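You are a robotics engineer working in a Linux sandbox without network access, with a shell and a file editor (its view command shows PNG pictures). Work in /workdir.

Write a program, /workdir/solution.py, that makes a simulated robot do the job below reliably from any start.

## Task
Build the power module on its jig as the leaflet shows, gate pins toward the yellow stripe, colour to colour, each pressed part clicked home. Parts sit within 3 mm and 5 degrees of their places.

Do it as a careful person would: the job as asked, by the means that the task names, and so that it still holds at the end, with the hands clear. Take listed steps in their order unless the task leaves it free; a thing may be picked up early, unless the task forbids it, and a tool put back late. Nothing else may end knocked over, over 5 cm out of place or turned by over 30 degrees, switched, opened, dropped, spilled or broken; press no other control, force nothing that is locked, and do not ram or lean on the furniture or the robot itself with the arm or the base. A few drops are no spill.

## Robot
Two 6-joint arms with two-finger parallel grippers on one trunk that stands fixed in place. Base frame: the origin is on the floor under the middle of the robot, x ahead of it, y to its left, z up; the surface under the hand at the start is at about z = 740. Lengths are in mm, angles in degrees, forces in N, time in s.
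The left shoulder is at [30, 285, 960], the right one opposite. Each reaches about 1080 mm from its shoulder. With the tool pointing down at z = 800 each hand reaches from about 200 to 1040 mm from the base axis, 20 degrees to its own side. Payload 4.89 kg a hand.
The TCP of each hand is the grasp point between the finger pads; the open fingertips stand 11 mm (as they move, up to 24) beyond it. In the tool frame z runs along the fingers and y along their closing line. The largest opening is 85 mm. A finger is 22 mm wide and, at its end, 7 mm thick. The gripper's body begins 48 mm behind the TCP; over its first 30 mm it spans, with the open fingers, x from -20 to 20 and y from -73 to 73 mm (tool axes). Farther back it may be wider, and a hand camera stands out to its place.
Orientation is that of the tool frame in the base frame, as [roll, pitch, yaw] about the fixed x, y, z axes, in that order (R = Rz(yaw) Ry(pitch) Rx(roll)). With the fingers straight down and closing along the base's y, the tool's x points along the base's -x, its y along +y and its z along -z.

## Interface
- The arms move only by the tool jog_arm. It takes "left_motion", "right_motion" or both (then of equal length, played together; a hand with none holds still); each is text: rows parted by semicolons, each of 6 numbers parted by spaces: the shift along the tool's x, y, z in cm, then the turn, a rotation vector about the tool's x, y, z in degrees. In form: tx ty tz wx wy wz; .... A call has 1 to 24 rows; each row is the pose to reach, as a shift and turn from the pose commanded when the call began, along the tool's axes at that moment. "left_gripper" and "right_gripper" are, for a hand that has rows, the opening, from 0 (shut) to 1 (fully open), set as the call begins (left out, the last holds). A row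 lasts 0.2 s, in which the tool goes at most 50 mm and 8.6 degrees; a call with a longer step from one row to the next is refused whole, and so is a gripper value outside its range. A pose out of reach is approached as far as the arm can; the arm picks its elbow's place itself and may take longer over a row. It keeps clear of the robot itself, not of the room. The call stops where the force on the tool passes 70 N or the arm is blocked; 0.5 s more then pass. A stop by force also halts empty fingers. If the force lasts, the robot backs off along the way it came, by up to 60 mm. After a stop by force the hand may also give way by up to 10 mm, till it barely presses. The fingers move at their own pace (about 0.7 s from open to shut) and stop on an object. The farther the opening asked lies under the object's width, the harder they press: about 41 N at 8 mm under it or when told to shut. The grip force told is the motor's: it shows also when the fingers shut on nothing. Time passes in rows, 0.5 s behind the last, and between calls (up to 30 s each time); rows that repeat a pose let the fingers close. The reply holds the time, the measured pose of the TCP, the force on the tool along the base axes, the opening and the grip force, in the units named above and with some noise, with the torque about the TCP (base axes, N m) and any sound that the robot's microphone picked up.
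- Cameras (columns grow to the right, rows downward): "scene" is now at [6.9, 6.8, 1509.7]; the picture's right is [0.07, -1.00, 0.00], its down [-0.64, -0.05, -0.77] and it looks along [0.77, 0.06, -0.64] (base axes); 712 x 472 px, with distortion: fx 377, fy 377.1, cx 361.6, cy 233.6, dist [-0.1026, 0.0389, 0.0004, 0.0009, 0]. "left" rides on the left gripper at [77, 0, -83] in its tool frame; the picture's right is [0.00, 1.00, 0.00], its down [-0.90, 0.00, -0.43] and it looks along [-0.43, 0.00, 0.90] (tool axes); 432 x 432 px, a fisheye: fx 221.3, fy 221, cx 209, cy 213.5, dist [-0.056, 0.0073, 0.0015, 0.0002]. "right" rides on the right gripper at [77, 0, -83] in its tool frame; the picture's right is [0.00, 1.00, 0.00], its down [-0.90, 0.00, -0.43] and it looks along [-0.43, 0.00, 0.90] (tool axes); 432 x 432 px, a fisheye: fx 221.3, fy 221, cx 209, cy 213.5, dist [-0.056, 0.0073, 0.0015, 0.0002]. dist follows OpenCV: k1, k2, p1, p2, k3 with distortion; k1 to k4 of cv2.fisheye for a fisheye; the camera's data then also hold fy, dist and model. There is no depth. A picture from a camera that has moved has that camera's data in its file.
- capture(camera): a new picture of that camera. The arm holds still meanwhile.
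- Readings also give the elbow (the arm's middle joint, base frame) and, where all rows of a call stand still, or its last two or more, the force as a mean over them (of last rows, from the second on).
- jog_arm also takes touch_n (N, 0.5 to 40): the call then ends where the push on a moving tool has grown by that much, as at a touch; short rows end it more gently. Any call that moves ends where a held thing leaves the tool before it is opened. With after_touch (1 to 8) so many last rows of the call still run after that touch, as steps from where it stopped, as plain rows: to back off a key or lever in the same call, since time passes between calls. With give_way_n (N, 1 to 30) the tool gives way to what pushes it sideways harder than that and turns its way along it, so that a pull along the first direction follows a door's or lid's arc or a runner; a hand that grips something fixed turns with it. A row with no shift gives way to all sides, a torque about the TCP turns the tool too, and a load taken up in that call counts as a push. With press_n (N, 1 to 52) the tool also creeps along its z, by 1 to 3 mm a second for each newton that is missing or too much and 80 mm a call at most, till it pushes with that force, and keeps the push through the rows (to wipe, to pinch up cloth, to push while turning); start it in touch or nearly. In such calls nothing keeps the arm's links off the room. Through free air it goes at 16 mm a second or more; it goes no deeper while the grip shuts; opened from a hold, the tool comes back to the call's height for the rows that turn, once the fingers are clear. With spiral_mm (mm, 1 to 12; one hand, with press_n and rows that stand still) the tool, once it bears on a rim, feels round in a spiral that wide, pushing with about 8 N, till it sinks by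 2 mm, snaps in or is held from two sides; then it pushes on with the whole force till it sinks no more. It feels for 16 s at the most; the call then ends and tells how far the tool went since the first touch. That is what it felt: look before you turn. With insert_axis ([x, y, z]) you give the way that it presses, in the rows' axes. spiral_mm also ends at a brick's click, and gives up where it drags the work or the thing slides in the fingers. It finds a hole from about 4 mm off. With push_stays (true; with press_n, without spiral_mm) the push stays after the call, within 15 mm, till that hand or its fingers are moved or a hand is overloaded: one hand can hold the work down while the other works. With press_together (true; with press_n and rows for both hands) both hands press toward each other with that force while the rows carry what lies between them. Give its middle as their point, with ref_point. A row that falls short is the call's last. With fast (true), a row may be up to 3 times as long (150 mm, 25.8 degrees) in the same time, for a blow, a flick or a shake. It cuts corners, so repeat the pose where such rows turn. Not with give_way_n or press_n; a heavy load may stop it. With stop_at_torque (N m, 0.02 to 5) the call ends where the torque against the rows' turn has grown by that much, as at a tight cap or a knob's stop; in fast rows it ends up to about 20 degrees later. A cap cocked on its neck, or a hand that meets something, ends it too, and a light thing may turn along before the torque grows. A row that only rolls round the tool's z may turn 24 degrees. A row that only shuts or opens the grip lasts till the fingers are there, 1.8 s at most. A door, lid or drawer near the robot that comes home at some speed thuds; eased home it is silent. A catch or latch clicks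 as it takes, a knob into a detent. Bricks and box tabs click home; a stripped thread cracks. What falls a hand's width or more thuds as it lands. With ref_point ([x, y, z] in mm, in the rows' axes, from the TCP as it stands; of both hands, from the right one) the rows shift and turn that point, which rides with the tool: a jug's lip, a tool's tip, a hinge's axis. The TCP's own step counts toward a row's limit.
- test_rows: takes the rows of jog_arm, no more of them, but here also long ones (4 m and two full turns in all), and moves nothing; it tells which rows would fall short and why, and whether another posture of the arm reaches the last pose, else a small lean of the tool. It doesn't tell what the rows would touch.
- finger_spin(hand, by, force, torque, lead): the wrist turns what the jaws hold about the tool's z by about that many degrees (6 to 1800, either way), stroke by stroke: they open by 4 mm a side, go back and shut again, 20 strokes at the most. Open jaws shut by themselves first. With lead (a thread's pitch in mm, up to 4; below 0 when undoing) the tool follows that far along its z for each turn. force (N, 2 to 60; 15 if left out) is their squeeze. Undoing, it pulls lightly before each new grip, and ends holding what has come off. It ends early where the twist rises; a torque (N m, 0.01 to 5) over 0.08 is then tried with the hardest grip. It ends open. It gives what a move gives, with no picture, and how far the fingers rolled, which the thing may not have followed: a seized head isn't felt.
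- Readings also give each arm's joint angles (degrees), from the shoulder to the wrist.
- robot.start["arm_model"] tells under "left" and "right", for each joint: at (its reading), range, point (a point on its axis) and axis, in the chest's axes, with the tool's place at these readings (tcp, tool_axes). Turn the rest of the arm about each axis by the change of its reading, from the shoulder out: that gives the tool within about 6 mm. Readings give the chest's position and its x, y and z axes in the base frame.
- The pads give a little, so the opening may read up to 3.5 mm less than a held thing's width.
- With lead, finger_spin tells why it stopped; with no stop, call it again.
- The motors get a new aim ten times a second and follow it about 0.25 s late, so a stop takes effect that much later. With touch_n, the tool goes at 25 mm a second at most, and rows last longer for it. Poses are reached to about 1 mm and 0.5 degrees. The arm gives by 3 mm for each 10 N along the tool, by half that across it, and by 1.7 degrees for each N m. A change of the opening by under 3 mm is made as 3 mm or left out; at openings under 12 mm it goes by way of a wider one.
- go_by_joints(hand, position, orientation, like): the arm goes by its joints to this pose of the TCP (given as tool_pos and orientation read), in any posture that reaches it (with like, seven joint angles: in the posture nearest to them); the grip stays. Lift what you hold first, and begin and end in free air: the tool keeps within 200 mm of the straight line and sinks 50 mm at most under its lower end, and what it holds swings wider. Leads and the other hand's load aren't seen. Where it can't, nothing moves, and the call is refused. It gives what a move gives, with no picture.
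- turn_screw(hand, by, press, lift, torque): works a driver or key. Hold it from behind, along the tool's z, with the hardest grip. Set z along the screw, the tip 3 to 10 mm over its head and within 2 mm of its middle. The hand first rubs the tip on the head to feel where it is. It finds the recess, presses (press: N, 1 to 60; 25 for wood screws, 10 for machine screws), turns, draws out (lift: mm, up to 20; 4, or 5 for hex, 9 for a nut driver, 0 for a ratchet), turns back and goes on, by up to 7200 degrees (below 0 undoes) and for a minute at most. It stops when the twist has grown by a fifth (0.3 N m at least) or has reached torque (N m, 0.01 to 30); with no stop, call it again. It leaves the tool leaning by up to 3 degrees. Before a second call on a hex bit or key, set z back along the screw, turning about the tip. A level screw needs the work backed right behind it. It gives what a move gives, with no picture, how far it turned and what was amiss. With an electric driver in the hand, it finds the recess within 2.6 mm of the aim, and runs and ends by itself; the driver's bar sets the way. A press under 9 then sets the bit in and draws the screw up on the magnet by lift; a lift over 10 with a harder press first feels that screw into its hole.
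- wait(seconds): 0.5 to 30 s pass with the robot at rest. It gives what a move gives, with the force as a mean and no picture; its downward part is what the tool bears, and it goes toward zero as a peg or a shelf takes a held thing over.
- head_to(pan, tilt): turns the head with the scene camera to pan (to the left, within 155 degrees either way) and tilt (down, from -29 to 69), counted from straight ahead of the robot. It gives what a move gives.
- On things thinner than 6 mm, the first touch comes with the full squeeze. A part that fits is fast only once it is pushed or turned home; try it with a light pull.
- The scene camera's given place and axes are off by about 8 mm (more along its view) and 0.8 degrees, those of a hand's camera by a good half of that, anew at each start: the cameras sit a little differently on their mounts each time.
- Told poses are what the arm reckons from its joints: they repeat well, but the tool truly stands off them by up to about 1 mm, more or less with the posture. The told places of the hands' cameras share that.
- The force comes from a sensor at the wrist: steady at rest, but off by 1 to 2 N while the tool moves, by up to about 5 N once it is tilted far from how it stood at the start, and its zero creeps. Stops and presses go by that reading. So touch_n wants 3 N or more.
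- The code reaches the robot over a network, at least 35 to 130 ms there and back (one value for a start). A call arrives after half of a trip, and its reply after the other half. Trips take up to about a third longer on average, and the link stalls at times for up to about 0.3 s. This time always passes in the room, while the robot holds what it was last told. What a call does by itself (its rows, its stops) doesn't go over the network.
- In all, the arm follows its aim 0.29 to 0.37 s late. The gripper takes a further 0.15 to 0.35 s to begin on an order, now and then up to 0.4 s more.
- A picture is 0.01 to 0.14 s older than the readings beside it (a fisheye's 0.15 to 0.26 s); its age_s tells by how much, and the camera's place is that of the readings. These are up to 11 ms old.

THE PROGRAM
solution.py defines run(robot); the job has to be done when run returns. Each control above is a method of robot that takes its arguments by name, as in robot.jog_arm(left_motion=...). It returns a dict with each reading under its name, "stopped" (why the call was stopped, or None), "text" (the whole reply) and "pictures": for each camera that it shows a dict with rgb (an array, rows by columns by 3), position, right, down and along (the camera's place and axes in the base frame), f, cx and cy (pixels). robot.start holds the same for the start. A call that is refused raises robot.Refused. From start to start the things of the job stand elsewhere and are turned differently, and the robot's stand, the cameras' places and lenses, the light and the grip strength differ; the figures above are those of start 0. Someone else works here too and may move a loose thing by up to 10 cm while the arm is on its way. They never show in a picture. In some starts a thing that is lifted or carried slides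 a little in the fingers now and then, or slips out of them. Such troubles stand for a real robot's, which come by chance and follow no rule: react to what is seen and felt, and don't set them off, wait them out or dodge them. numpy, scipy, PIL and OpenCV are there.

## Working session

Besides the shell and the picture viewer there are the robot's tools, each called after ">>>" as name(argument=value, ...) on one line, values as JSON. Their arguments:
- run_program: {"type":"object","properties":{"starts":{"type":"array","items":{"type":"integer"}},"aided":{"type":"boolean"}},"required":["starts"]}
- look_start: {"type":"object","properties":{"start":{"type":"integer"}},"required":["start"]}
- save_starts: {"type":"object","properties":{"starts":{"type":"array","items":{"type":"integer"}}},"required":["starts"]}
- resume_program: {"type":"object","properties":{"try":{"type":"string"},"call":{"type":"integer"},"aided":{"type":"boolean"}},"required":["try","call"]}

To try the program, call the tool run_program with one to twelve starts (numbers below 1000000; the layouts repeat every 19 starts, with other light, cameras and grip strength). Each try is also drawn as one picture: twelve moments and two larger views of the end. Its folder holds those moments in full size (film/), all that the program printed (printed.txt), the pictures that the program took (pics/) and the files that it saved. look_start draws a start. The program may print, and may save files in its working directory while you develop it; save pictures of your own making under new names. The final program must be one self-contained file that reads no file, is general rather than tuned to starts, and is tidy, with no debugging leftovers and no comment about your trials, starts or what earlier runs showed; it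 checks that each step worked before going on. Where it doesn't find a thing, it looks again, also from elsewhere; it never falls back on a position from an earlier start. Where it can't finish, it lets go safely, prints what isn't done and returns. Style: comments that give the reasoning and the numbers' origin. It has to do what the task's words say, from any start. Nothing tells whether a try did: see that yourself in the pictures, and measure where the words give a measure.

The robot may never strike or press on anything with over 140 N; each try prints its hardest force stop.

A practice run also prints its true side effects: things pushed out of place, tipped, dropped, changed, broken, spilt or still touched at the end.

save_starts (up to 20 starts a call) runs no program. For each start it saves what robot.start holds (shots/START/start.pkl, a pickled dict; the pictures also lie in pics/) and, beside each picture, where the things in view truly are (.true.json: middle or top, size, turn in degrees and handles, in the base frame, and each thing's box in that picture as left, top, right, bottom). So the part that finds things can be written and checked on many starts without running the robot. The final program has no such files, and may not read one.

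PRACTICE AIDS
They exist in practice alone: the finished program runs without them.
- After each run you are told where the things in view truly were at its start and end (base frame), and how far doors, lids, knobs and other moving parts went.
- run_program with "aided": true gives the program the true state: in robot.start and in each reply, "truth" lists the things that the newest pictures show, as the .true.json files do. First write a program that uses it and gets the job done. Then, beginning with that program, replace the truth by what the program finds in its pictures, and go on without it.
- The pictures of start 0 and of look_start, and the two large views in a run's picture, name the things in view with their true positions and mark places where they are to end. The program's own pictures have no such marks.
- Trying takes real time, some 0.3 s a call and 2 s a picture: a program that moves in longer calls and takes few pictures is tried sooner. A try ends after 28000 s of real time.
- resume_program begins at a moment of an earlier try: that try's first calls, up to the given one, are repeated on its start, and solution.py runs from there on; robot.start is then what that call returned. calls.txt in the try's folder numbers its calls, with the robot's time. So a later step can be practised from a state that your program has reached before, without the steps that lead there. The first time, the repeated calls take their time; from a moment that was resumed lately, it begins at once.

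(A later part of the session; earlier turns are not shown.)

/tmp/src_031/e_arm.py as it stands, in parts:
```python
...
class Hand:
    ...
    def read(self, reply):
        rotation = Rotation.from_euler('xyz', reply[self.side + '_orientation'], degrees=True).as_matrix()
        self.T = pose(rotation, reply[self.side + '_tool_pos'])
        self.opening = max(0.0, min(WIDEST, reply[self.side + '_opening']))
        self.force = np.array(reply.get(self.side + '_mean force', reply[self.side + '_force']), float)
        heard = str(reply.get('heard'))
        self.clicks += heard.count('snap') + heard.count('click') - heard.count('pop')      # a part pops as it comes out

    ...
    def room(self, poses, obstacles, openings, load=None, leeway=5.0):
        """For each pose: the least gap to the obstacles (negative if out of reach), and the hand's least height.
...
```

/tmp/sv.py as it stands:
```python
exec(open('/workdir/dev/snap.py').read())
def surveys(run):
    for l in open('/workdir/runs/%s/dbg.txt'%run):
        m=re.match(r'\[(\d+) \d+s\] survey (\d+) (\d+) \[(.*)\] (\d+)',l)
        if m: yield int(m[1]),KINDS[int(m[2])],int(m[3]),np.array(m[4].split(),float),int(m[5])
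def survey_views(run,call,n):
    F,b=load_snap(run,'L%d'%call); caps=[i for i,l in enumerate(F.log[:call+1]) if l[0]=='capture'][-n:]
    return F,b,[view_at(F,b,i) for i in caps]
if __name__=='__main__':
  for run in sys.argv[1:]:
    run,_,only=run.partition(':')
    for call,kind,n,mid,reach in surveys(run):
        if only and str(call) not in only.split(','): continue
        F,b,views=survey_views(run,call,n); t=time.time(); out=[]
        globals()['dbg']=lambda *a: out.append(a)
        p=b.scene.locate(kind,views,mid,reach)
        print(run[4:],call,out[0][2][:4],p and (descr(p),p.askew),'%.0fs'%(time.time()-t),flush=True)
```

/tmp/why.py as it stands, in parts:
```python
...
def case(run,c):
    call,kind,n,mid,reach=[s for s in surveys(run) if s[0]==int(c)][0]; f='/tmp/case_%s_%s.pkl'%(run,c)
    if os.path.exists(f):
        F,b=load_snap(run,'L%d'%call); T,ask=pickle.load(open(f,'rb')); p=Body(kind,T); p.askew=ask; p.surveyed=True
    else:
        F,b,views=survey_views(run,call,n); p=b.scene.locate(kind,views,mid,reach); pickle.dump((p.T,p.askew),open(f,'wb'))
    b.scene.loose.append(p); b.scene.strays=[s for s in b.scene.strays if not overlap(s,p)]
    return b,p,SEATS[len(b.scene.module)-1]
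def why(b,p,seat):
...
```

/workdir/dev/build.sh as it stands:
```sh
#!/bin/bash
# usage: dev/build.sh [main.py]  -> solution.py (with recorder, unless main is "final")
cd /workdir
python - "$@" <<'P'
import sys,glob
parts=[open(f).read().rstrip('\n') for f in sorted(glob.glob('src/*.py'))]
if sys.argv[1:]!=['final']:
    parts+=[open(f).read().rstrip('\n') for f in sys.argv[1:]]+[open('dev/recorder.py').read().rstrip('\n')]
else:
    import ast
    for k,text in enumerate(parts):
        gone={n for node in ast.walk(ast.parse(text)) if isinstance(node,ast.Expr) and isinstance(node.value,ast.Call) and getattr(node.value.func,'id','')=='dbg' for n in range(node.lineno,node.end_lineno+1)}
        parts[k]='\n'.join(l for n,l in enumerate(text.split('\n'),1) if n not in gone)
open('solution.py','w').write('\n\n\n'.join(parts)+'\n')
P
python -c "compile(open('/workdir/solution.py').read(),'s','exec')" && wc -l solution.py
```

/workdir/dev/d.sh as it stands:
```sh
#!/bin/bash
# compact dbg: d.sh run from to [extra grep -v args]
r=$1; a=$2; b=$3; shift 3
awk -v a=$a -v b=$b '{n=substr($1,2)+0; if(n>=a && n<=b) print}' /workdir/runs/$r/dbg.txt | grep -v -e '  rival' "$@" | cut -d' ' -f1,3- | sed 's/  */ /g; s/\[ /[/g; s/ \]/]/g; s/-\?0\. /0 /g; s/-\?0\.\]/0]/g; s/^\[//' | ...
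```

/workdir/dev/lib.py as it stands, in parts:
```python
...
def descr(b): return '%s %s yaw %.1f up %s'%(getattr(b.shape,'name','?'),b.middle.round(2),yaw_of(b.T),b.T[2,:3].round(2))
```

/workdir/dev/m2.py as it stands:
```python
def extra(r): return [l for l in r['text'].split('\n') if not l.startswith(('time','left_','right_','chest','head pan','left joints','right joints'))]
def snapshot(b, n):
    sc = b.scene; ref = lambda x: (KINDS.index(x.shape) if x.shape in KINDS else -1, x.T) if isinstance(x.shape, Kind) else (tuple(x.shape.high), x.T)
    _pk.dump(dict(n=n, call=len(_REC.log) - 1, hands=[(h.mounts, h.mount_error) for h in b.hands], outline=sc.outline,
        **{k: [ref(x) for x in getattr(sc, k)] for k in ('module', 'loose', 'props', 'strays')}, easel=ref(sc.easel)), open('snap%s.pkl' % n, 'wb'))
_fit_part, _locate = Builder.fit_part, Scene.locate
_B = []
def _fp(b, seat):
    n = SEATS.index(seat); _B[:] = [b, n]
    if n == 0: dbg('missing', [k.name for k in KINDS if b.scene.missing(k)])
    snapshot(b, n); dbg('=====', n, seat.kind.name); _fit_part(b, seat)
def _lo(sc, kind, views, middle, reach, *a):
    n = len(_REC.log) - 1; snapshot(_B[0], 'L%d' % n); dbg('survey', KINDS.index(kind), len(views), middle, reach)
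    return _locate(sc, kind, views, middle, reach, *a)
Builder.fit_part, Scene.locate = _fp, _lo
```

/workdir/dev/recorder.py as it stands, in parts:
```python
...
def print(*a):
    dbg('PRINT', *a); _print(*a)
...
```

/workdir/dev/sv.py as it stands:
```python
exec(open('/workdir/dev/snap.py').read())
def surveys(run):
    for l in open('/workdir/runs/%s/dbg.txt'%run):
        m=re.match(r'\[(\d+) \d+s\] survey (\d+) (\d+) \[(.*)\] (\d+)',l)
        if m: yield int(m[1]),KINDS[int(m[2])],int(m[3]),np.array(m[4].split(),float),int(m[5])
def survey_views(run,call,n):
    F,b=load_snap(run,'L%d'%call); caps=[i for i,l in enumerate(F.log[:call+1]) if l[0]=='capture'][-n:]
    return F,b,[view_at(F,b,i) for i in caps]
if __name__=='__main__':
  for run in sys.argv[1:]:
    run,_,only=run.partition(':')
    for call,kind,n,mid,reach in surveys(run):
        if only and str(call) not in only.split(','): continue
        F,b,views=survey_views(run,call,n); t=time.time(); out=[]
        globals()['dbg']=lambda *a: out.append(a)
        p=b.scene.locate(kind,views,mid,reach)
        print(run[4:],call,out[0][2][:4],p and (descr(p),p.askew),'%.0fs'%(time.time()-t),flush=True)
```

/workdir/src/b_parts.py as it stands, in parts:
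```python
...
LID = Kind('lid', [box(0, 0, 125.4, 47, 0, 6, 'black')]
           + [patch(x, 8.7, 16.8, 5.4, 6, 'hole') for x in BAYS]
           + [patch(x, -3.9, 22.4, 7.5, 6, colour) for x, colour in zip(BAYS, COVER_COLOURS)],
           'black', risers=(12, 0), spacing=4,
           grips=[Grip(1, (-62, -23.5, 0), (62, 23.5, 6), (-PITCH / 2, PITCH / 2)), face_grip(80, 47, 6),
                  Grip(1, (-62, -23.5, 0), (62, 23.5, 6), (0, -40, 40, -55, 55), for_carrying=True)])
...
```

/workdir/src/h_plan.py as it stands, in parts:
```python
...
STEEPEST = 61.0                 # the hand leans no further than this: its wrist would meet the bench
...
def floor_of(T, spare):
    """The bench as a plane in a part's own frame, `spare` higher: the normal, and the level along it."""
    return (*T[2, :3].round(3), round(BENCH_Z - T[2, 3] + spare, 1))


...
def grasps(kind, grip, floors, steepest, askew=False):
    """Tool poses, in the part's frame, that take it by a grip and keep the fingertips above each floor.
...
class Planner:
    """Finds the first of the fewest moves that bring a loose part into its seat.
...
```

```bash
cd /workdir; python3 /tmp/why.py 033_start47:138; cat > /tmp/t.py <<E
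exec(open('/tmp/why.py').read().rsplit("if __name__",1)[0])
b,p,seat=case('033_start47',138); P=Planner(b.scene,b.hands,p,seat); g=LID.grips[2]; T=p.T
poses,m=grasps(LID,g,(floor_of(T,0.7),floor_of(T,1.2)),(STEEPEST,)*2,False); h=b.hands[1]
print(len(poses),np.unique(poses[:,0,3].round(-1)))
for q,mm in list(zip(poses,m))[:12:2]: print(q[:3,3].round(1),q[:3,2].round(2),mm,h.room((T@q)[None],P.obstacles,(47,52),leeway=-90)[0])
print([ (descr(s),s.shape.high) for s in b.scene.props])
E
python3 /tmp/t.py; dev/d.sh 034_start48 0 100 -e found -e '  dropped'  -e located -e survey -e stray -e grasp; python3 dev/mkresume.py 026_start46 642 L650
```

```text
lid [900.4 -74.8 743. ] [0. 0. 1.] strays []
 grip 0 rest 0 True left 2096 reach 38 best gap 1.0 / in reach -1.2 comf 0
 grip 0 rest 0 True right 2096 reach 1602 best gap 1.0 / in reach 1.0 comf 0
 grip 2 rest 0 True left 2142 reach 42 best gap 1.0 / in reach -1.2 comf 0
 grip 2 rest 0 True right 2142 reach 1630 best gap 1.0 / in reach 1.0 comf 0
26 [-60. -50. -40.  -0.  40.  50.  60.]
[ 0.   0.  22.7] [ 0.  0. -1.] 2.0999999999999996 [0.]
[ 2.8  0.  23.9] [-0.13  0.   -0.99] 1.6701923076923075 [0.]
[-2.8  0.  23.9] [ 0.13  0.   -0.99] 1.6701923076923075 [0.]
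[-40.    0.   22.7] [ 0.  0. -1.] -0.912809254979966 [-1.8]
[40.   0.  22.7] [ 0.  0. -1.] -0.912809254979966 [0.]
[-37.6   0.   23.9] [-0.13  0.   -0.99] -1.3195400242107351 [-1.32]
[('? [928.32 373.53 746.  ] yaw 118.6 up [0. 0. 1.]', array([97., 26., 12.])), ('? [ 926.45 -213.19  746.  ] yaw -91.7 up [0. 0. 1.]', array([62.7, 23.5, 12. ]))]
0 ===== 18 shorting bar
19 -> 1.42 True [863.45 16.88 790.5] -97.18
25 -> 1.45 True [863.65 21.25 790.5] -97.22
25 plan shorting bar stops 3 right w 12.0 lean 0.0 0.0 to [754.8 -163. 745.5] merit 0.13 192
36 set down -0.3 [0.7 -1.9 1.2]
38 plan shorting bar stops 2 right w 12.0 lean 45.0 45.0 to [766. -160 794.5] merit 3.07 79
40 plan shorting bar stops 2 right w 12.0 lean 45.0 45.0 to [766. -160 794.5] merit 3.07 79
42 hover fit True [1.7] 1.96 [760.51 -161.04 745.5]
49 set down 0.83 [0.9 -1.8 -0.4]
51 plan shorting bar stops 1 left w 11.0 lean 45.0 45.0 to [760 -160 740] merit 3.03 19
55 plan shorting bar stops 1 left w 11.0 lean 45.0 45.0 to [760 -160 740] merit 3.03 19
59 hover fit True [1.37] 1.54 [759.69 -159.61 794.5]
67 set down 0.31 [0.4 -3.8 0.7]
69 plan shorting bar stops 0 left w 11.0 lean 0.0 0.0 to [847.8 50.1 788.] merit 2.05 2
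72 plan shorting bar stops 0 left w 11.0 lean 0.0 0.0 to [847.8 50.1 788.] merit 2.04 2
74 hover fit True [1.41 1.2] 1.88 [759.38 -159.66 746.]
82 module 0.95 [-0.29 0.88 0] 0.1
84 feel [0.02 -0.02 1.3] F [-0.2 -1.9 1.1] o 10.9
90 heard snap
90 press 30 True 0.12 [-6.71 1.02 23.93] lean 0 5.0 clicks 1
91 PRINT ok
91 cpu 49.88
2202 solution.py
```

>>> resume_program(try="026_start46", call=642)

```text
start 46: the program ran to its end; ended at 1401 s after 46 calls; force stops 0; side effects: none; picture: runs/035_start46/film.png
truly, at the start (base frame, mm): module baseplate middle [915.0, 438.0, 754.0], turned -91.0 degrees; case frame middle [824.0, 410.0, 749.0], turned -93.0 degrees; die substrate middle [716.0, 568.0, 758.0], turned 134.0 degrees; die substrate middle [740.0, 488.0, 758.0], turned -48.0 degrees; die substrate middle [787.0, 219.0, 758.0], turned -7.0 degrees; corner bushing middle [715.0, 264.0, 747.0], turned 164.0 degrees; corner bushing middle [732.0, 138.0, 747.0], turned 166.0 degrees; gate pin header middle [779.0, -110.0, 743.0], turned 92.0 degrees; gate pin header middle [759.0, 15.0, 743.0], turned -60.0 degrees; gate pin header middle [832.0, -142.0, 743.0], turned 61.0 degrees; red supply terminal middle [823.0, -93.0, 759.0], turned -82.0 degrees; blue supply terminal middle [772.0, -162.0, 759.0], turned -65.0 degrees; module lid middle [907.0, -202.0, 755.0], turned -87.0 degrees; orange lug cover middle [726.0, -157.0, 745.0], turned 49.0 degrees; green lug cover middle [846.0, -247.0, 745.0], turned 159.0 degrees; yellow lug cover middle [772.0, 142.0, 745.0], turned -28.0 degrees
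truly, at the end (base frame, mm): module baseplate middle [870.0, 100.0, 760.0], turned 90.0 degrees; case frame middle [871.0, 99.0, 770.0], turned -90.0 degrees; die substrate middle [875.0, 141.0, 781.0], turned -90.0 degrees; die substrate middle [876.0, 100.0, 781.0], turned -90.0 degrees; die substrate middle [875.0, 58.0, 782.0], turned -90.0 degrees; corner bushing middle [854.0, 11.0, 772.0], turned 35.0 degrees; corner bushing middle [887.0, 187.0, 772.0], turned -9.0 degrees; corner bushing middle [855.0, 187.0, 772.0], turned -33.0 degrees; corner bushing middle [886.0, 11.0, 772.0], turned -109.0 degrees; gate pin header middle [847.0, 57.0, 782.0], turned 90.0 degrees; gate pin header middle [848.0, 141.0, 782.0], turned 90.0 degrees; gate pin header middle [848.0, 99.0, 782.0], turned -90.0 degrees; red supply terminal middle [875.0, 167.0, 788.0], turned -90.0 degrees; blue supply terminal middle [875.0, 31.0, 788.0], turned -90.0 degrees; module lid middle [907.0, -202.0, 755.0], turned -87.0 degrees; orange lug cover middle [726.0, -157.0, 745.0], turned 49.0 degrees
ok
```

```bash
cd /workdir; python3 dev/mkresume.py 026_start49 92 L100 2
```

```text
2202 solution.py
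```

>>> resume_program(try="026_start49", call=92)

```text
start 49: the program ran to its end; ended at 330 s after 57 calls; force stops 0; side effects: none; picture: runs/036_start49/film.png
truly, at the start (base frame, mm): module baseplate middle [902.0, 272.0, 754.0], turned -106.0 degrees; case frame middle [785.0, 228.0, 749.0], turned -89.0 degrees; die substrate middle [682.0, 82.0, 758.0], turned 39.0 degrees; die substrate middle [686.0, 251.0, 758.0], turned 142.0 degrees; die substrate middle [879.0, 456.0, 758.0], turned 78.0 degrees; corner bushing middle [737.0, -59.0, 747.0], turned 153.0 degrees; corner bushing middle [744.0, -10.0, 747.0], turned -47.0 degrees; corner bushing middle [840.0, -302.0, 747.0], turned -95.0 degrees; gate pin header middle [817.0, -233.0, 743.0], turned -143.0 degrees; gate pin header middle [682.0, -403.0, 743.0], turned -22.0 degrees; gate pin header middle [769.0, -247.0, 743.0], turned -39.0 degrees; red supply terminal middle [736.0, -120.0, 759.0], turned -90.0 degrees; blue supply terminal middle [762.0, -184.0, 759.0], turned -89.0 degrees; module lid middle [907.0, -295.0, 755.0], turned -107.0 degrees; orange lug cover middle [990.0, -249.0, 745.0], turned 2.0 degrees; green lug cover middle [723.0, -266.0, 745.0], turned -66.0 degrees
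truly, at the end (base frame, mm): module baseplate middle [820.0, 0.0, 760.0], turned 90.0 degrees; case frame middle [820.0, 0.0, 770.0], turned -90.0 degrees; die substrate middle [682.0, 82.0, 758.0], turned 39.0 degrees; die substrate middle [686.0, 251.0, 758.0], turned 142.0 degrees; die substrate middle [879.0, 456.0, 758.0], turned 78.0 degrees; corner bushing middle [737.0, -59.0, 747.0], turned 153.0 degrees; corner bushing middle [928.0, -129.0, 747.0], turned 171.0 degrees; corner bushing middle [836.0, 88.0, 772.0], turned 135.0 degrees; corner bushing middle [840.0, -302.0, 747.0], turned -95.0 degrees; gate pin header middle [817.0, -233.0, 743.0], turned -143.0 degrees; gate pin header middle [682.0, -403.0, 743.0], turned -22.0 degrees; gate pin header middle [769.0, -247.0, 743.0], turned -39.0 degrees; red supply terminal middle [736.0, -120.0, 759.0], turned -90.0 degrees; blue supply terminal middle [762.0, -184.0, 759.0], turned -89.0 degrees; module lid middle [907.0, -295.0, 755.0], turned -107.0 degrees; orange lug cover middle [990.0, -249.0, 745.0], turned 2.0 degrees
ok
```

```bash
cd /workdir; dev/build.sh dev/m2.py; rm -rf /tmp/src_037; cp -r src /tmp/src_037; df -h /workdir | tail -1; du -sh runs
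```

```text
2181 solution.py
/dev/vda        252G  3.0G   79G   4% /
1.5G	runs
```

>>> run_program(starts=[100,101,102,103,104,105,106,107,108,109,110])

```text
start 100: the program ran to its end; ended at 1309 s after 700 calls; force stops 0; side effects: none; picture: runs/037_start100/film.png
truly, at the start (base frame, mm): module baseplate middle [873.0, 336.0, 754.0], turned -88.0 degrees; case frame middle [787.0, 311.0, 749.0], turned -96.0 degrees; die substrate middle [810.0, 479.0, 758.0], turned 173.0 degrees; die substrate middle [735.0, 487.0, 758.0], turned -86.0 degrees; die substrate middle [689.0, -80.0, 758.0], turned 78.0 degrees; corner bushing middle [697.0, 306.0, 747.0], turned -144.0 degrees; corner bushing middle [631.0, 95.0, 747.0], turned 44.0 degrees; gate pin header middle [704.0, -234.0, 743.0], turned 79.0 degrees; gate pin header middle [941.0, -242.0, 743.0], turned -71.0 degrees; red supply terminal middle [749.0, -99.0, 759.0], turned -129.0 degrees; blue supply terminal middle [667.0, -130.0, 759.0], turned -88.0 degrees; module lid middle [863.0, -282.0, 755.0], turned -85.0 degrees; orange lug cover middle [845.0, -130.0, 745.0], turned -38.0 degrees; green lug cover middle [719.0, -300.0, 745.0], turned 65.0 degrees; yellow lug cover middle [687.0, 64.0, 745.0], turned -13.0 degrees; shorting bar middle [1029.0, -233.0, 746.0], turned -97.0 degrees
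truly, at the end (base frame, mm): case frame middle [820.0, 50.0, 770.0], turned -90.0 degrees; corner bushing middle [836.0, -38.0, 772.0], turned 90.0 degrees; corner bushing middle [804.0, 138.0, 772.0], turned -45.0 degrees; corner bushing middle [836.0, 138.0, 772.0], turned 23.0 degrees; corner bushing middle [804.0, -38.0, 772.0], turned -2.0 degrees; gate pin header middle [797.0, 8.0, 782.0], turned -90.0 degrees; gate pin header middle [797.0, 50.0, 782.0], turned -90.0 degrees; gate pin header middle [797.0, 92.0, 782.0], turned -90.0 degrees; red supply terminal middle [825.0, 118.0, 788.0], turned 90.0 degrees; blue supply terminal middle [825.0, -18.0, 788.0], turned 90.0 degrees; module lid middle [826.0, 50.0, 782.0], turned -90.0 degrees; orange lug cover middle [835.0, 93.0, 795.0], turned -90.0 degrees; green lug cover middle [835.0, 51.0, 795.0], turned -90.0 degrees; yellow lug cover middle [835.0, 9.0, 795.0], turned -90.0 degrees; shorting bar middle [797.0, 50.0, 794.0], turned -90.0 degrees
the fingers did not get hold of the bushing as they should
The module is built.

start 101: the program ran to its end; ended at 1227 s after 672 calls; force stops 0; side effects: none; picture: runs/037_start101/film.png
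truly, at the start (base frame, mm): module baseplate middle [901.0, 368.0, 754.0], turned -107.0 degrees; case frame middle [800.0, 390.0, 749.0], turned -90.0 degrees; die substrate middle [773.0, 554.0, 758.0], turned 138.0 degrees; die substrate middle [929.0, 127.0, 758.0], turned -76.0 degrees; die substrate middle [651.0, 354.0, 758.0], turned 13.0 degrees; corner bushing middle [743.0, 39.0, 747.0], turned 13.0 degrees; corner bushing middle [680.0, -178.0, 747.0], turned -24.0 degrees; corner bushing middle [738.0, 300.0, 747.0], turned 148.0 degrees; corner bushing middle [678.0, -7.0, 747.0], turned -113.0 degrees; gate pin header middle [726.0, 189.0, 743.0], turned -88.0 degrees; gate pin header middle [738.0, -253.0, 743.0], turned 150.0 degrees; gate pin header middle [694.0, -101.0, 743.0], turned 146.0 degrees; red supply terminal middle [789.0, -114.0, 759.0], turned -114.0 degrees; blue supply terminal middle [779.0, -59.0, 759.0], turned -62.0 degrees; module lid middle [909.0, -65.0, 755.0], turned -95.0 degrees; orange lug cover middle [844.0, -89.0, 745.0], turned -71.0 degrees
truly, at the end (base frame, mm): case frame middle [821.0, 100.0, 770.0], turned -90.0 degrees; corner bushing middle [837.0, 12.0, 772.0], turned -174.0 degrees; corner bushing middle [805.0, 12.0, 772.0], turned -47.0 degrees; corner bushing middle [837.0, 188.0, 772.0], turned -25.0 degrees; corner bushing middle [805.0, 188.0, 772.0], turned -24.0 degrees; gate pin header middle [798.0, 100.0, 782.0], turned -90.0 degrees; gate pin header middle [798.0, 58.0, 782.0], turned -90.0 degrees; gate pin header middle [798.0, 142.0, 782.0], turned -90.0 degrees; red supply terminal middle [825.0, 168.0, 788.0], turned 90.0 degrees; blue supply terminal middle [825.0, 32.0,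 788.0], turned 90.0 degrees; module lid middle [827.0, 100.0, 782.0], turned -90.0 degrees; orange lug cover middle [835.0, 142.0, 795.0], turned 90.0 degrees; green lug cover middle [835.0, 100.0, 795.0], turned -90.0 degrees; yellow lug cover middle [835.0, 58.0, 795.0], turned 90.0 degrees; shorting bar middle [798.0, 100.0, 794.0], turned 90.0 degrees
the orange cover slipped out of the fingers
the green cover slipped out of the fingers
The module is built.

start 102: the program ran to its end; ended at 1397 s after 696 calls; force stops 0; side effects: none; picture: runs/037_start102/film.png
truly, at the start (base frame, mm): module baseplate middle [943.0, 335.0, 754.0], turned -92.0 degrees; case frame middle [780.0, 362.0, 749.0], turned 81.0 degrees; die substrate middle [647.0, 469.0, 758.0], turned -175.0 degrees; die substrate middle [941.0, 180.0, 758.0], turned -65.0 degrees; die substrate middle [915.0, 75.0, 758.0], turned -5.0 degrees; corner bushing middle [752.0, 185.0, 747.0], turned 68.0 degrees; corner bushing middle [946.0, 19.0, 747.0], turned -102.0 degrees; corner bushing middle [699.0, -18.0, 747.0], turned 111.0 degrees; corner bushing middle [675.0, -229.0, 747.0], turned 35.0 degrees; gate pin header middle [856.0, -277.0, 743.0], turned 56.0 degrees; gate pin header middle [703.0, 103.0, 743.0], turned 129.0 degrees; gate pin header middle [851.0, -122.0, 743.0], turned -73.0 degrees; red supply terminal middle [694.0, -100.0, 759.0], turned -117.0 degrees; blue supply terminal middle [851.0, -199.0, 759.0], turned -126.0 degrees; module lid middle [957.0, -199.0, 755.0], turned -121.0 degrees; orange lug cover middle [894.0, -64.0, 745.0], turned -25.0 degrees
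truly, at the end (base frame, mm): case frame middle [821.0, 50.0, 770.0], turned -90.0 degrees; corner bushing middle [837.0, -38.0, 772.0], turned 54.0 degrees; corner bushing middle [837.0, 138.0, 772.0], turned 153.0 degrees; corner bushing middle [805.0, 138.0, 772.0], turned 117.0 degrees; corner bushing middle [805.0, -38.0, 772.0], turned -145.0 degrees; gate pin header middle [798.0, 8.0, 782.0], turned -90.0 degrees; gate pin header middle [798.0, 92.0, 782.0], turned -90.0 degrees; gate pin header middle [798.0, 50.0, 782.0], turned -90.0 degrees; red supply terminal middle [825.0, 118.0, 788.0], turned 90.0 degrees; blue supply terminal middle [825.0, -18.0, 788.0], turned 90.0 degrees; module lid middle [827.0, 50.0, 782.0], turned -90.0 degrees; orange lug cover middle [835.0, 92.0, 795.0], turned 91.0 degrees; green lug cover middle [835.0, 50.0, 795.0], turned 90.0 degrees; yellow lug cover middle [835.0, 8.0, 795.0], turned -90.0 degrees; shorting bar middle [798.0, 50.0, 794.0], turned 90.0 degrees
the frame does not lie as it seemed to
the bushing slipped out of the fingers
The module is built.

start 103: the program ran to its end; ended at 1361 s after 693 calls; force stops 0; side effects: none; picture: runs/037_start103/film.png
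truly, at the start (base frame, mm): module baseplate middle [915.0, 438.0, 754.0], turned -91.0 degrees; case frame middle [824.0, 410.0, 749.0], turned -93.0 degrees; die substrate middle [716.0, 568.0, 758.0], turned 134.0 degrees; die substrate middle [740.0, 488.0, 758.0], turned -48.0 degrees; die substrate middle [787.0, 219.0, 758.0], turned -7.0 degrees; corner bushing middle [715.0, 264.0, 747.0], turned 164.0 degrees; corner bushing middle [732.0, 138.0, 747.0], turned 166.0 degrees; corner bushing middle [879.0, -49.0, 747.0], turned 142.0 degrees; gate pin header middle [779.0, -110.0, 743.0], turned 92.0 degrees; gate pin header middle [759.0, 15.0, 743.0], turned -60.0 degrees; gate pin header middle [832.0, -142.0, 743.0], turned 61.0 degrees; red supply terminal middle [823.0, -93.0, 759.0], turned -82.0 degrees; blue supply terminal middle [772.0, -162.0, 759.0], turned -65.0 degrees; module lid middle [907.0, -202.0, 755.0], turned -87.0 degrees; orange lug cover middle [726.0, -157.0, 745.0], turned 49.0 degrees; green lug cover middle [846.0, -247.0, 745.0], turned 159.0 degrees
truly, at the end (base frame, mm): case frame middle [871.0, 99.0, 770.0], turned -90.0 degrees; corner bushing middle [855.0, 11.0, 772.0], turned 20.0 degrees; corner bushing middle [887.0, 187.0, 772.0], turned -55.0 degrees; corner bushing middle [855.0, 187.0, 772.0], turned -9.0 degrees; corner bushing middle [887.0, 11.0, 772.0], turned 30.0 degrees; gate pin header middle [848.0, 57.0, 782.0], turned -90.0 degrees; gate pin header middle [848.0, 141.0, 782.0], turned -90.0 degrees; gate pin header middle [848.0, 99.0, 782.0], turned -90.0 degrees; red supply terminal middle [875.0, 167.0, 788.0], turned -90.0 degrees; blue supply terminal middle [875.0, 31.0, 788.0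], turned -90.0 degrees; module lid middle [877.0, 99.0, 782.0], turned -90.0 degrees; orange lug cover middle [885.0, 142.0, 795.0], turned -90.0 degrees; green lug cover middle [885.0, 100.0, 795.0], turned -90.0 degrees; yellow lug cover middle [885.0, 58.0, 795.0], turned -90.0 degrees; shorting bar middle [848.0, 99.0, 794.0], turned -90.0 degrees
the substrate slipped out of the fingers
The module is built.

start 104: the program ran to its end; ended at 1324 s after 669 calls; force stops 0; side effects: none; picture: runs/037_start104/film.png
truly, at the start (base frame, mm): module baseplate middle [928.0, 373.0, 754.0], turned -61.0 degrees; case frame middle [760.0, 313.0, 749.0], turned -80.0 degrees; die substrate middle [669.0, 277.0, 758.0], turned 15.0 degrees; die substrate middle [930.0, 521.0, 758.0], turned -161.0 degrees; die substrate middle [734.0, 82.0, 758.0], turned 14.0 degrees; corner bushing middle [699.0, -38.0, 747.0], turned 131.0 degrees; corner bushing middle [652.0, 404.0, 747.0], turned 89.0 degrees; corner bushing middle [861.0, 222.0, 747.0], turned -105.0 degrees; corner bushing middle [639.0, 9.0, 747.0], turned 89.0 degrees; gate pin header middle [660.0, 194.0, 743.0], turned 51.0 degrees; gate pin header middle [1045.0, -216.0, 743.0], turned -7.0 degrees; gate pin header middle [703.0, 24.0, 743.0], turned -92.0 degrees; red supply terminal middle [660.0, -113.0, 759.0], turned -78.0 degrees; blue supply terminal middle [800.0, -79.0, 759.0], turned -74.0 degrees; module lid middle [926.0, -215.0, 755.0], turned -92.0 degrees; orange lug cover middle [862.0, -155.0, 745.0], turned -162.0 degrees
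truly, at the end (base frame, mm): case frame middle [820.0, 50.0, 770.0], turned -90.0 degrees; corner bushing middle [836.0, 138.0, 772.0], turned 25.0 degrees; corner bushing middle [836.0, -38.0, 772.0], turned 144.0 degrees; corner bushing middle [804.0, 138.0, 772.0], turned -20.0 degrees; corner bushing middle [804.0, -38.0, 772.0], turned 145.0 degrees; gate pin header middle [797.0, 50.0, 782.0], turned -90.0 degrees; gate pin header middle [797.0, 8.0, 782.0], turned 90.0 degrees; gate pin header middle [797.0, 92.0, 782.0], turned 90.0 degrees; red supply terminal middle [825.0, 118.0, 788.0], turned 90.0 degrees; blue supply terminal middle [824.0, -18.0, 788.0], turned -90.0 degrees; module lid middle [826.0, 50.0, 782.0], turned -90.0 degrees; orange lug cover middle [834.0, 92.0, 795.0], turned -90.0 degrees; green lug cover middle [835.0, 50.0, 795.0], turned 90.0 degrees; yellow lug cover middle [835.0, 8.0, 795.0], turned -90.0 degrees; shorting bar middle [797.0, 50.0, 794.0], turned -90.0 degrees
the blue terminal is no longer where it was
the header has to be pushed into the open first
the header has to be pushed into the open first
The module is built.

start 105: the program ran to its end; ended at 1571 s after 761 calls; force stops 0; side effects: none; picture: runs/037_start105/film.png
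truly, at the start (base frame, mm): module baseplate middle [957.0, 349.0, 754.0], turned -97.0 degrees; case frame middle [858.0, 353.0, 749.0], turned -84.0 degrees; die substrate middle [687.0, 439.0, 758.0], turned 47.0 degrees; die substrate middle [698.0, 368.0, 758.0], turned -115.0 degrees; die substrate middle [740.0, 254.0, 758.0], turned 2.0 degrees; corner bushing middle [676.0, 256.0, 747.0], turned 178.0 degrees; corner bushing middle [751.0, 102.0, 747.0], turned 49.0 degrees; corner bushing middle [798.0, 105.0, 747.0], turned 36.0 degrees; corner bushing middle [831.0, -290.0, 747.0], turned 33.0 degrees; gate pin header middle [961.0, 102.0, 743.0], turned -75.0 degrees; gate pin header middle [948.0, -419.0, 743.0], turned 169.0 degrees; gate pin header middle [786.0, 9.0, 743.0], turned 62.0 degrees; red supply terminal middle [940.0, -95.0, 759.0], turned -78.0 degrees; blue supply terminal middle [879.0, -162.0, 759.0], turned -112.0 degrees; module lid middle [1007.0, -254.0, 755.0], turned -101.0 degrees; orange lug cover middle [936.0, -166.0, 745.0], turned -20.0 degrees
truly, at the end (base frame, mm): case frame middle [871.0, 50.0, 770.0], turned -90.0 degrees; corner bushing middle [887.0, 138.0, 772.0], turned -22.0 degrees; corner bushing middle [855.0, 138.0, 772.0], turned 175.0 degrees; corner bushing middle [887.0, -38.0, 772.0], turned 139.0 degrees; corner bushing middle [855.0, -38.0, 772.0], turned -155.0 degrees; gate pin header middle [848.0, 8.0, 782.0], turned -90.0 degrees; gate pin header middle [848.0, 92.0, 782.0], turned -90.0 degrees; gate pin header middle [848.0, 50.0, 782.0], turned -90.0 degrees; red supply terminal middle [875.0, 118.0, 788.0], turned 90.0 degrees; blue supply terminal middle [875.0, -18.0, 788.0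], turned 92.0 degrees; module lid middle [877.0, 50.0, 782.0], turned -90.0 degrees; orange lug cover middle [885.0, 92.0, 795.0], turned -90.0 degrees; green lug cover middle [885.0, 50.0, 795.0], turned -90.0 degrees; yellow lug cover middle [885.0, 8.0, 795.0], turned -90.0 degrees; shorting bar middle [848.0, 50.0, 794.0], turned -90.0 degrees
the lid does not lie as it seemed to
The module is built.

start 106: the program ran to its end; ended at 1331 s after 672 calls; force stops 0; side effects: none; picture: runs/037_start106/film.png
truly, at the start (base frame, mm): module baseplate middle [902.0, 272.0, 754.0], turned -106.0 degrees; case frame middle [785.0, 228.0, 749.0], turned -89.0 degrees; die substrate middle [682.0, 82.0, 758.0], turned 39.0 degrees; die substrate middle [686.0, 251.0, 758.0], turned 142.0 degrees; die substrate middle [879.0, 456.0, 758.0], turned 78.0 degrees; corner bushing middle [737.0, -59.0, 747.0], turned 153.0 degrees; corner bushing middle [744.0, -10.0, 747.0], turned -47.0 degrees; corner bushing middle [840.0, -302.0, 747.0], turned -95.0 degrees; gate pin header middle [817.0, -233.0, 743.0], turned -143.0 degrees; gate pin header middle [682.0, -403.0, 743.0], turned -22.0 degrees; gate pin header middle [769.0, -247.0, 743.0], turned -39.0 degrees; red supply terminal middle [736.0, -120.0, 759.0], turned -90.0 degrees; blue supply terminal middle [762.0, -184.0, 759.0], turned -89.0 degrees; module lid middle [907.0, -295.0, 755.0], turned -107.0 degrees; orange lug cover middle [990.0, -249.0, 745.0], turned 2.0 degrees; green lug cover middle [723.0, -266.0, 745.0], turned -66.0 degrees
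truly, at the end (base frame, mm): case frame middle [821.0, 0.0, 770.0], turned -90.0 degrees; corner bushing middle [837.0, -89.0, 772.0], turned 145.0 degrees; corner bushing middle [805.0, 88.0, 772.0], turned 23.0 degrees; corner bushing middle [805.0, -88.0, 772.0], turned 175.0 degrees; gate pin header middle [798.0, 0.0, 782.0], turned -90.0 degrees; gate pin header middle [798.0, -42.0, 782.0], turned 90.0 degrees; gate pin header middle [798.0, 42.0, 782.0], turned -90.0 degrees; red supply terminal middle [825.0, 68.0, 788.0], turned -89.0 degrees; blue supply terminal middle [825.0, -68.0, 788.0], turned 90.0 degrees; module lid middle [827.0, 0.0, 782.0], turned -90.0 degrees; orange lug cover middle [835.0, 42.0, 795.0], turned 90.0 degrees; green lug cover middle [835.0, 0.0, 795.0], turned -90.0 degrees; yellow lug cover middle [835.0, -42.0, 795.0], turned -90.0 degrees; shorting bar middle [798.0, 0.0, 794.0], turned 90.0 degrees
the substrate is no longer where it was
the header does not lie as it seemed to
The module is built.

start 107: the program ran to its end; ended at 1382 s after 729 calls; force stops 0; side effects: none; picture: runs/037_start107/film.png
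truly, at the start (base frame, mm): module baseplate middle [971.0, 392.0, 754.0], turned -103.0 degrees; case frame middle [842.0, 416.0, 749.0], turned -90.0 degrees; die substrate middle [751.0, 403.0, 758.0], turned 114.0 degrees; die substrate middle [915.0, 562.0, 758.0], turned 136.0 degrees; die substrate middle [776.0, 248.0, 758.0], turned -127.0 degrees; corner bushing middle [729.0, 326.0, 747.0], turned 130.0 degrees; corner bushing middle [682.0, 472.0, 747.0], turned -101.0 degrees; corner bushing middle [704.0, -140.0, 747.0], turned -173.0 degrees; gate pin header middle [839.0, -188.0, 743.0], turned -6.0 degrees; gate pin header middle [665.0, -30.0, 743.0], turned 102.0 degrees; gate pin header middle [722.0, -238.0, 743.0], turned 138.0 degrees; red supply terminal middle [880.0, -62.0, 759.0], turned -71.0 degrees; blue supply terminal middle [792.0, -61.0, 759.0], turned -84.0 degrees; module lid middle [982.0, -152.0, 755.0], turned -76.0 degrees; orange lug cover middle [849.0, -262.0, 745.0], turned 62.0 degrees; green lug cover middle [803.0, -97.0, 745.0], turned 97.0 degrees
truly, at the end (base frame, mm): case frame middle [871.0, 150.0, 770.0], turned -90.0 degrees; corner bushing middle [855.0, 238.0, 772.0], turned -21.0 degrees; corner bushing middle [887.0, 62.0, 772.0], turned 155.0 degrees; corner bushing middle [855.0, 62.0, 772.0], turned 64.0 degrees; corner bushing middle [887.0, 238.0, 772.0], turned 35.0 degrees; gate pin header middle [848.0, 192.0, 782.0], turned -90.0 degrees; gate pin header middle [848.0, 150.0, 782.0], turned -90.0 degrees; gate pin header middle [848.0, 108.0, 782.0], turned -90.0 degrees; red supply terminal middle [875.0, 218.0, 788.0], turned 90.0 degrees; blue supply terminal middle [875.0, 82.0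, 788.0], turned 90.0 degrees; module lid middle [877.0, 150.0, 782.0], turned -90.0 degrees; orange lug cover middle [885.0, 192.0, 795.0], turned 91.0 degrees; green lug cover middle [885.0, 150.0, 795.0], turned -90.0 degrees; yellow lug cover middle [885.0, 108.0, 795.0], turned 90.0 degrees; shorting bar middle [848.0, 150.0, 794.0], turned 90.0 degrees
the bushing does not lie as it seemed to
The module is built.

start 108: the program did not end by itself; ended at 209 s after 90 calls; force stops 0; side effects: none; picture: runs/037_start108/film.png
truly, at the start (base frame, mm): module baseplate middle [918.0, 299.0, 754.0], turned -99.0 degrees; case frame middle [818.0, 365.0, 749.0], turned -94.0 degrees; die substrate middle [733.0, 125.0, 758.0], turned -85.0 degrees; die substrate middle [715.0, 202.0, 758.0], turned -105.0 degrees; die substrate middle [695.0, 365.0, 758.0], turned 167.0 degrees; corner bushing middle [729.0, 46.0, 747.0], turned 62.0 degrees; corner bushing middle [959.0, 41.0, 747.0], turned 31.0 degrees; corner bushing middle [909.0, -143.0, 747.0], turned 45.0 degrees; gate pin header middle [977.0, -88.0, 743.0], turned 35.0 degrees; gate pin header middle [782.0, -92.0, 743.0], turned -49.0 degrees; gate pin header middle [861.0, -102.0, 743.0], turned 33.0 degrees; red supply terminal middle [710.0, -168.0, 759.0], turned -54.0 degrees; blue supply terminal middle [750.0, -160.0, 759.0], turned -64.0 degrees; module lid middle [867.0, -232.0, 755.0], turned -50.0 degrees; orange lug cover middle [659.0, -1.0, 745.0], turned 107.0 degrees; green lug cover middle [963.0, -2.0, 745.0], turned 57.0 degrees
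truly, at the end (base frame, mm): module baseplate middle [820.0, 50.0, 770.0], turned 90.0 degrees; case frame middle [818.0, 365.0, 749.0], turned -94.0 degrees; die substrate middle [733.0, 125.0, 758.0], turned -85.0 degrees; die substrate middle [715.0, 202.0, 758.0], turned -105.0 degrees; die substrate middle [695.0, 365.0, 758.0], turned 167.0 degrees; corner bushing middle [729.0, 46.0, 747.0], turned 62.0 degrees; corner bushing middle [959.0, 41.0, 747.0], turned 31.0 degrees; corner bushing middle [909.0, -143.0, 747.0], turned 45.0 degrees; corner bushing middle [887.0, 93.0, 747.0], turned -92.0 degrees; gate pin header middle [977.0, -88.0, 743.0], turned 35.0 degrees; gate pin header middle [782.0, -92.0, 743.0], turned -49.0 degrees; gate pin header middle [861.0, -102.0, 743.0], turned 33.0 degrees; red supply terminal middle [710.0, -168.0, 759.0], turned -54.0 degrees; blue supply terminal middle [750.0, -160.0, 759.0], turned -64.0 degrees; module lid middle [867.0, -232.0, 755.0], turned -50.0 degrees; orange lug cover middle [659.0, -1.0, 745.0], turned 107.0 degrees
the baseplate slipped out of the fingers

start 109: the program ran to its end; ended at 1241 s after 652 calls; force stops 0; side effects: none; picture: runs/037_start109/film.png
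truly, at the start (base frame, mm): module baseplate middle [917.0, 386.0, 754.0], turned -76.0 degrees; case frame middle [794.0, 334.0, 749.0], turned -88.0 degrees; die substrate middle [696.0, 235.0, 758.0], turned 86.0 degrees; die substrate middle [692.0, 312.0, 758.0], turned 32.0 degrees; die substrate middle [727.0, -17.0, 758.0], turned 123.0 degrees; corner bushing middle [653.0, 183.0, 747.0], turned -162.0 degrees; corner bushing middle [933.0, 171.0, 747.0], turned -38.0 degrees; corner bushing middle [738.0, 145.0, 747.0], turned 61.0 degrees; corner bushing middle [665.0, 94.0, 747.0], turned -111.0 degrees; gate pin header middle [766.0, -448.0, 743.0], turned 109.0 degrees; gate pin header middle [835.0, -358.0, 743.0], turned 59.0 degrees; gate pin header middle [863.0, -213.0, 743.0], turned -87.0 degrees; red supply terminal middle [751.0, -166.0, 759.0], turned -126.0 degrees; blue supply terminal middle [867.0, -248.0, 759.0], turned -120.0 degrees; module lid middle [939.0, -232.0, 755.0], turned -89.0 degrees; orange lug cover middle [961.0, -140.0, 745.0], turned 79.0 degrees
truly, at the end (base frame, mm): case frame middle [820.0, 51.0, 770.0], turned -90.0 degrees; corner bushing middle [804.0, 139.0, 772.0], turned 21.0 degrees; corner bushing middle [804.0, -37.0, 772.0], turned -30.0 degrees; corner bushing middle [836.0, -37.0, 772.0], turned 90.0 degrees; corner bushing middle [836.0, 139.0, 772.0], turned -34.0 degrees; gate pin header middle [797.0, 93.0, 782.0], turned 90.0 degrees; gate pin header middle [797.0, 9.0, 782.0], turned -90.0 degrees; gate pin header middle [797.0, 51.0, 782.0], turned -90.0 degrees; red supply terminal middle [824.0, 119.0, 788.0], turned 90.0 degrees; blue supply terminal middle [824.0, -17.0, 788.0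], turned 90.0 degrees; module lid middle [826.0, 51.0, 782.0], turned -90.0 degrees; orange lug cover middle [834.0, 93.0, 795.0], turned 90.0 degrees; green lug cover middle [834.0, 51.0, 795.0], turned 90.0 degrees; yellow lug cover middle [834.0, 9.0, 795.0], turned -90.0 degrees; shorting bar middle [797.0, 51.0, 794.0], turned -90.0 degrees
The module is built.

start 110: the program ran to its end; ended at 1379 s after 672 calls; force stops 0; side effects: none; picture: runs/037_start110/film.png
truly, at the start (base frame, mm): module baseplate middle [935.0, 270.0, 754.0], turned -90.0 degrees; case frame middle [802.0, 231.0, 749.0], turned 45.0 degrees; die substrate middle [659.0, 190.0, 758.0], turned 78.0 degrees; die substrate middle [895.0, 52.0, 758.0], turned 0.0 degrees; die substrate middle [714.0, 391.0, 758.0], turned -31.0 degrees; corner bushing middle [789.0, 90.0, 747.0], turned 128.0 degrees; corner bushing middle [704.0, 63.0, 747.0], turned 59.0 degrees; corner bushing middle [683.0, -383.0, 747.0], turned -162.0 degrees; gate pin header middle [743.0, -87.0, 743.0], turned -38.0 degrees; gate pin header middle [662.0, -198.0, 743.0], turned 123.0 degrees; gate pin header middle [633.0, -337.0, 743.0], turned -21.0 degrees; red supply terminal middle [890.0, -133.0, 759.0], turned -117.0 degrees; blue supply terminal middle [665.0, -247.0, 759.0], turned -123.0 degrees; module lid middle [837.0, -348.0, 755.0], turned -111.0 degrees; orange lug cover middle [743.0, -431.0, 745.0], turned 137.0 degrees; green lug cover middle [874.0, -250.0, 745.0], turned -107.0 degrees
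truly, at the end (base frame, mm): module baseplate middle [820.0, -50.0, 760.0], turned 90.0 degrees; case frame middle [820.0, -49.0, 770.0], turned -90.0 degrees; die substrate middle [825.0, -50.0, 781.0], turned -90.0 degrees; die substrate middle [825.0, -92.0, 781.0], turned -90.0 degrees; die substrate middle [825.0, -8.0, 781.0], turned -90.0 degrees; corner bushing middle [836.0, -137.0, 772.0], turned 145.0 degrees; corner bushing middle [804.0, 39.0, 772.0], turned 29.0 degrees; corner bushing middle [804.0, -137.0, 772.0], turned 126.0 degrees; gate pin header middle [797.0, -49.0, 782.0], turned -90.0 degrees; gate pin header middle [797.0, -91.0, 782.0], turned 90.0 degrees; gate pin header middle [797.0, -7.0, 782.0], turned -90.0 degrees; red supply terminal middle [825.0, 19.0, 788.0], turned 90.0 degrees; blue supply terminal middle [824.0, -117.0, 788.0], turned 90.0 degrees; module lid middle [826.0, -49.0, 782.0], turned -90.0 degrees; orange lug cover middle [834.0, -7.0, 795.0], turned -90.0 degrees; green lug cover middle [834.0, -49.0, 795.0], turned -90.0 degrees
The module is built.
```

```bash
cd /workdir; ls -la runs/037_start108 | head -30; cat runs/037_start108/printed.txt; tail -12 runs/037_start108/calls.txt; tail -8 runs/037_start108/dbg.txt; dmesg 2>/dev/null | tail -8; free -m; cat dev/recorder.py
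```

```text
total 1592
drwxr-xr-x   4 agent agent    4096 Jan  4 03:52 .
drwxr-xr-x 116 agent agent    4096 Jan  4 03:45 ..
-rw-r--r--   1 agent agent    1643 Jan  1  1970 calls.txt
drwxr-xr-x   2 agent agent    4096 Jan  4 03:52 film
-rw-r--r--   1 agent agent 1440937 Jan  1  1970 film.png
drwxr-xr-x   2 agent agent    4096 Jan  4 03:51 pics
-rw-r--r--   1 agent agent      41 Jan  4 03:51 printed.txt
-rw-r--r--   1 agent agent    8643 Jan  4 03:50 snap0.pkl
-rw-r--r--   1 agent agent    9834 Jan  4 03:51 snapL84.pkl
-rw-r--r--   1 agent agent   10314 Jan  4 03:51 snapL90.pkl
-rw-r--r--   1 agent agent  123447 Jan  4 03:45 solution.py
the baseplate slipped out of the fingers
79 185.7 s jog_arm
80 185.8 s capture
81 188.1 s jog_arm
82 188.2 s capture
83 190.4 s jog_arm
84 190.5 s capture
85 204.0 s jog_arm
86 204.1 s capture
87 206.5 s jog_arm
88 206.6 s capture
89 208.9 s jog_arm
90 209.0 s capture
               total        used        free      shared  buff/cache   available
Mem:            3984         354        3613          13         244        3630
Swap:              0           0           0
import pickle as _pk, traceback as _tb, time as _time
class _Rec:
    def __init__(s, robot):
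        s._r, s.start, s.Refused, s.log, s.t = robot, robot.start, robot.Refused, [], 0.0
        s.log.append(('start', {}, s._strip(robot.start)))
    def _strip(s, r):
        r = dict(r); r['pictures'] = {k: {a: b for a, b in p.items() if a != 'rgb'} for k, p in r.get('pictures', {}).items()}
        return r
    def __getattr__(s, name):
        def call(**kw):
            try: r = getattr(s._r, name)(**kw)
            except s._r.Refused as e:
                s.log.append((name, kw, {'refused': str(e)})); raise
            s.log.append((name, kw, s._strip(r))); s.t = r.get('time', s.t)
            if r.get('heard'): dbg('heard', r['heard'])
            return r
        return call
_inner = run
_REC = None
def dbg(*a):
    _DBG.append('[%d %.0fs] ' % (len(_REC.log) - 1, _REC.t) + ' '.join(str(np.round(x, 2)) if isinstance(x, (np.ndarray, float)) else str(x) for x in a))
_DBG = []
_print = print
def print(*a):
    dbg('PRINT', *a); _print(*a)
def run(robot):
    global _REC
    np.set_printoptions(precision=2, suppress=True, linewidth=200)
    _REC = _Rec(robot); t0 = _time.process_time()
    try: _inner(_REC)
    except Exception: print('CRASH', _tb.format_exc()[-900:])
    finally:
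        dbg('cpu', _time.process_time() - t0)
        _pk.dump(_REC.log, open('log.pkl', 'wb')); open('dbg.txt', 'w').write('\n'.join(_DBG) + '\n')tail: cannot open 'runs/037_start108/dbg.txt' for reading: No such file or directory
```

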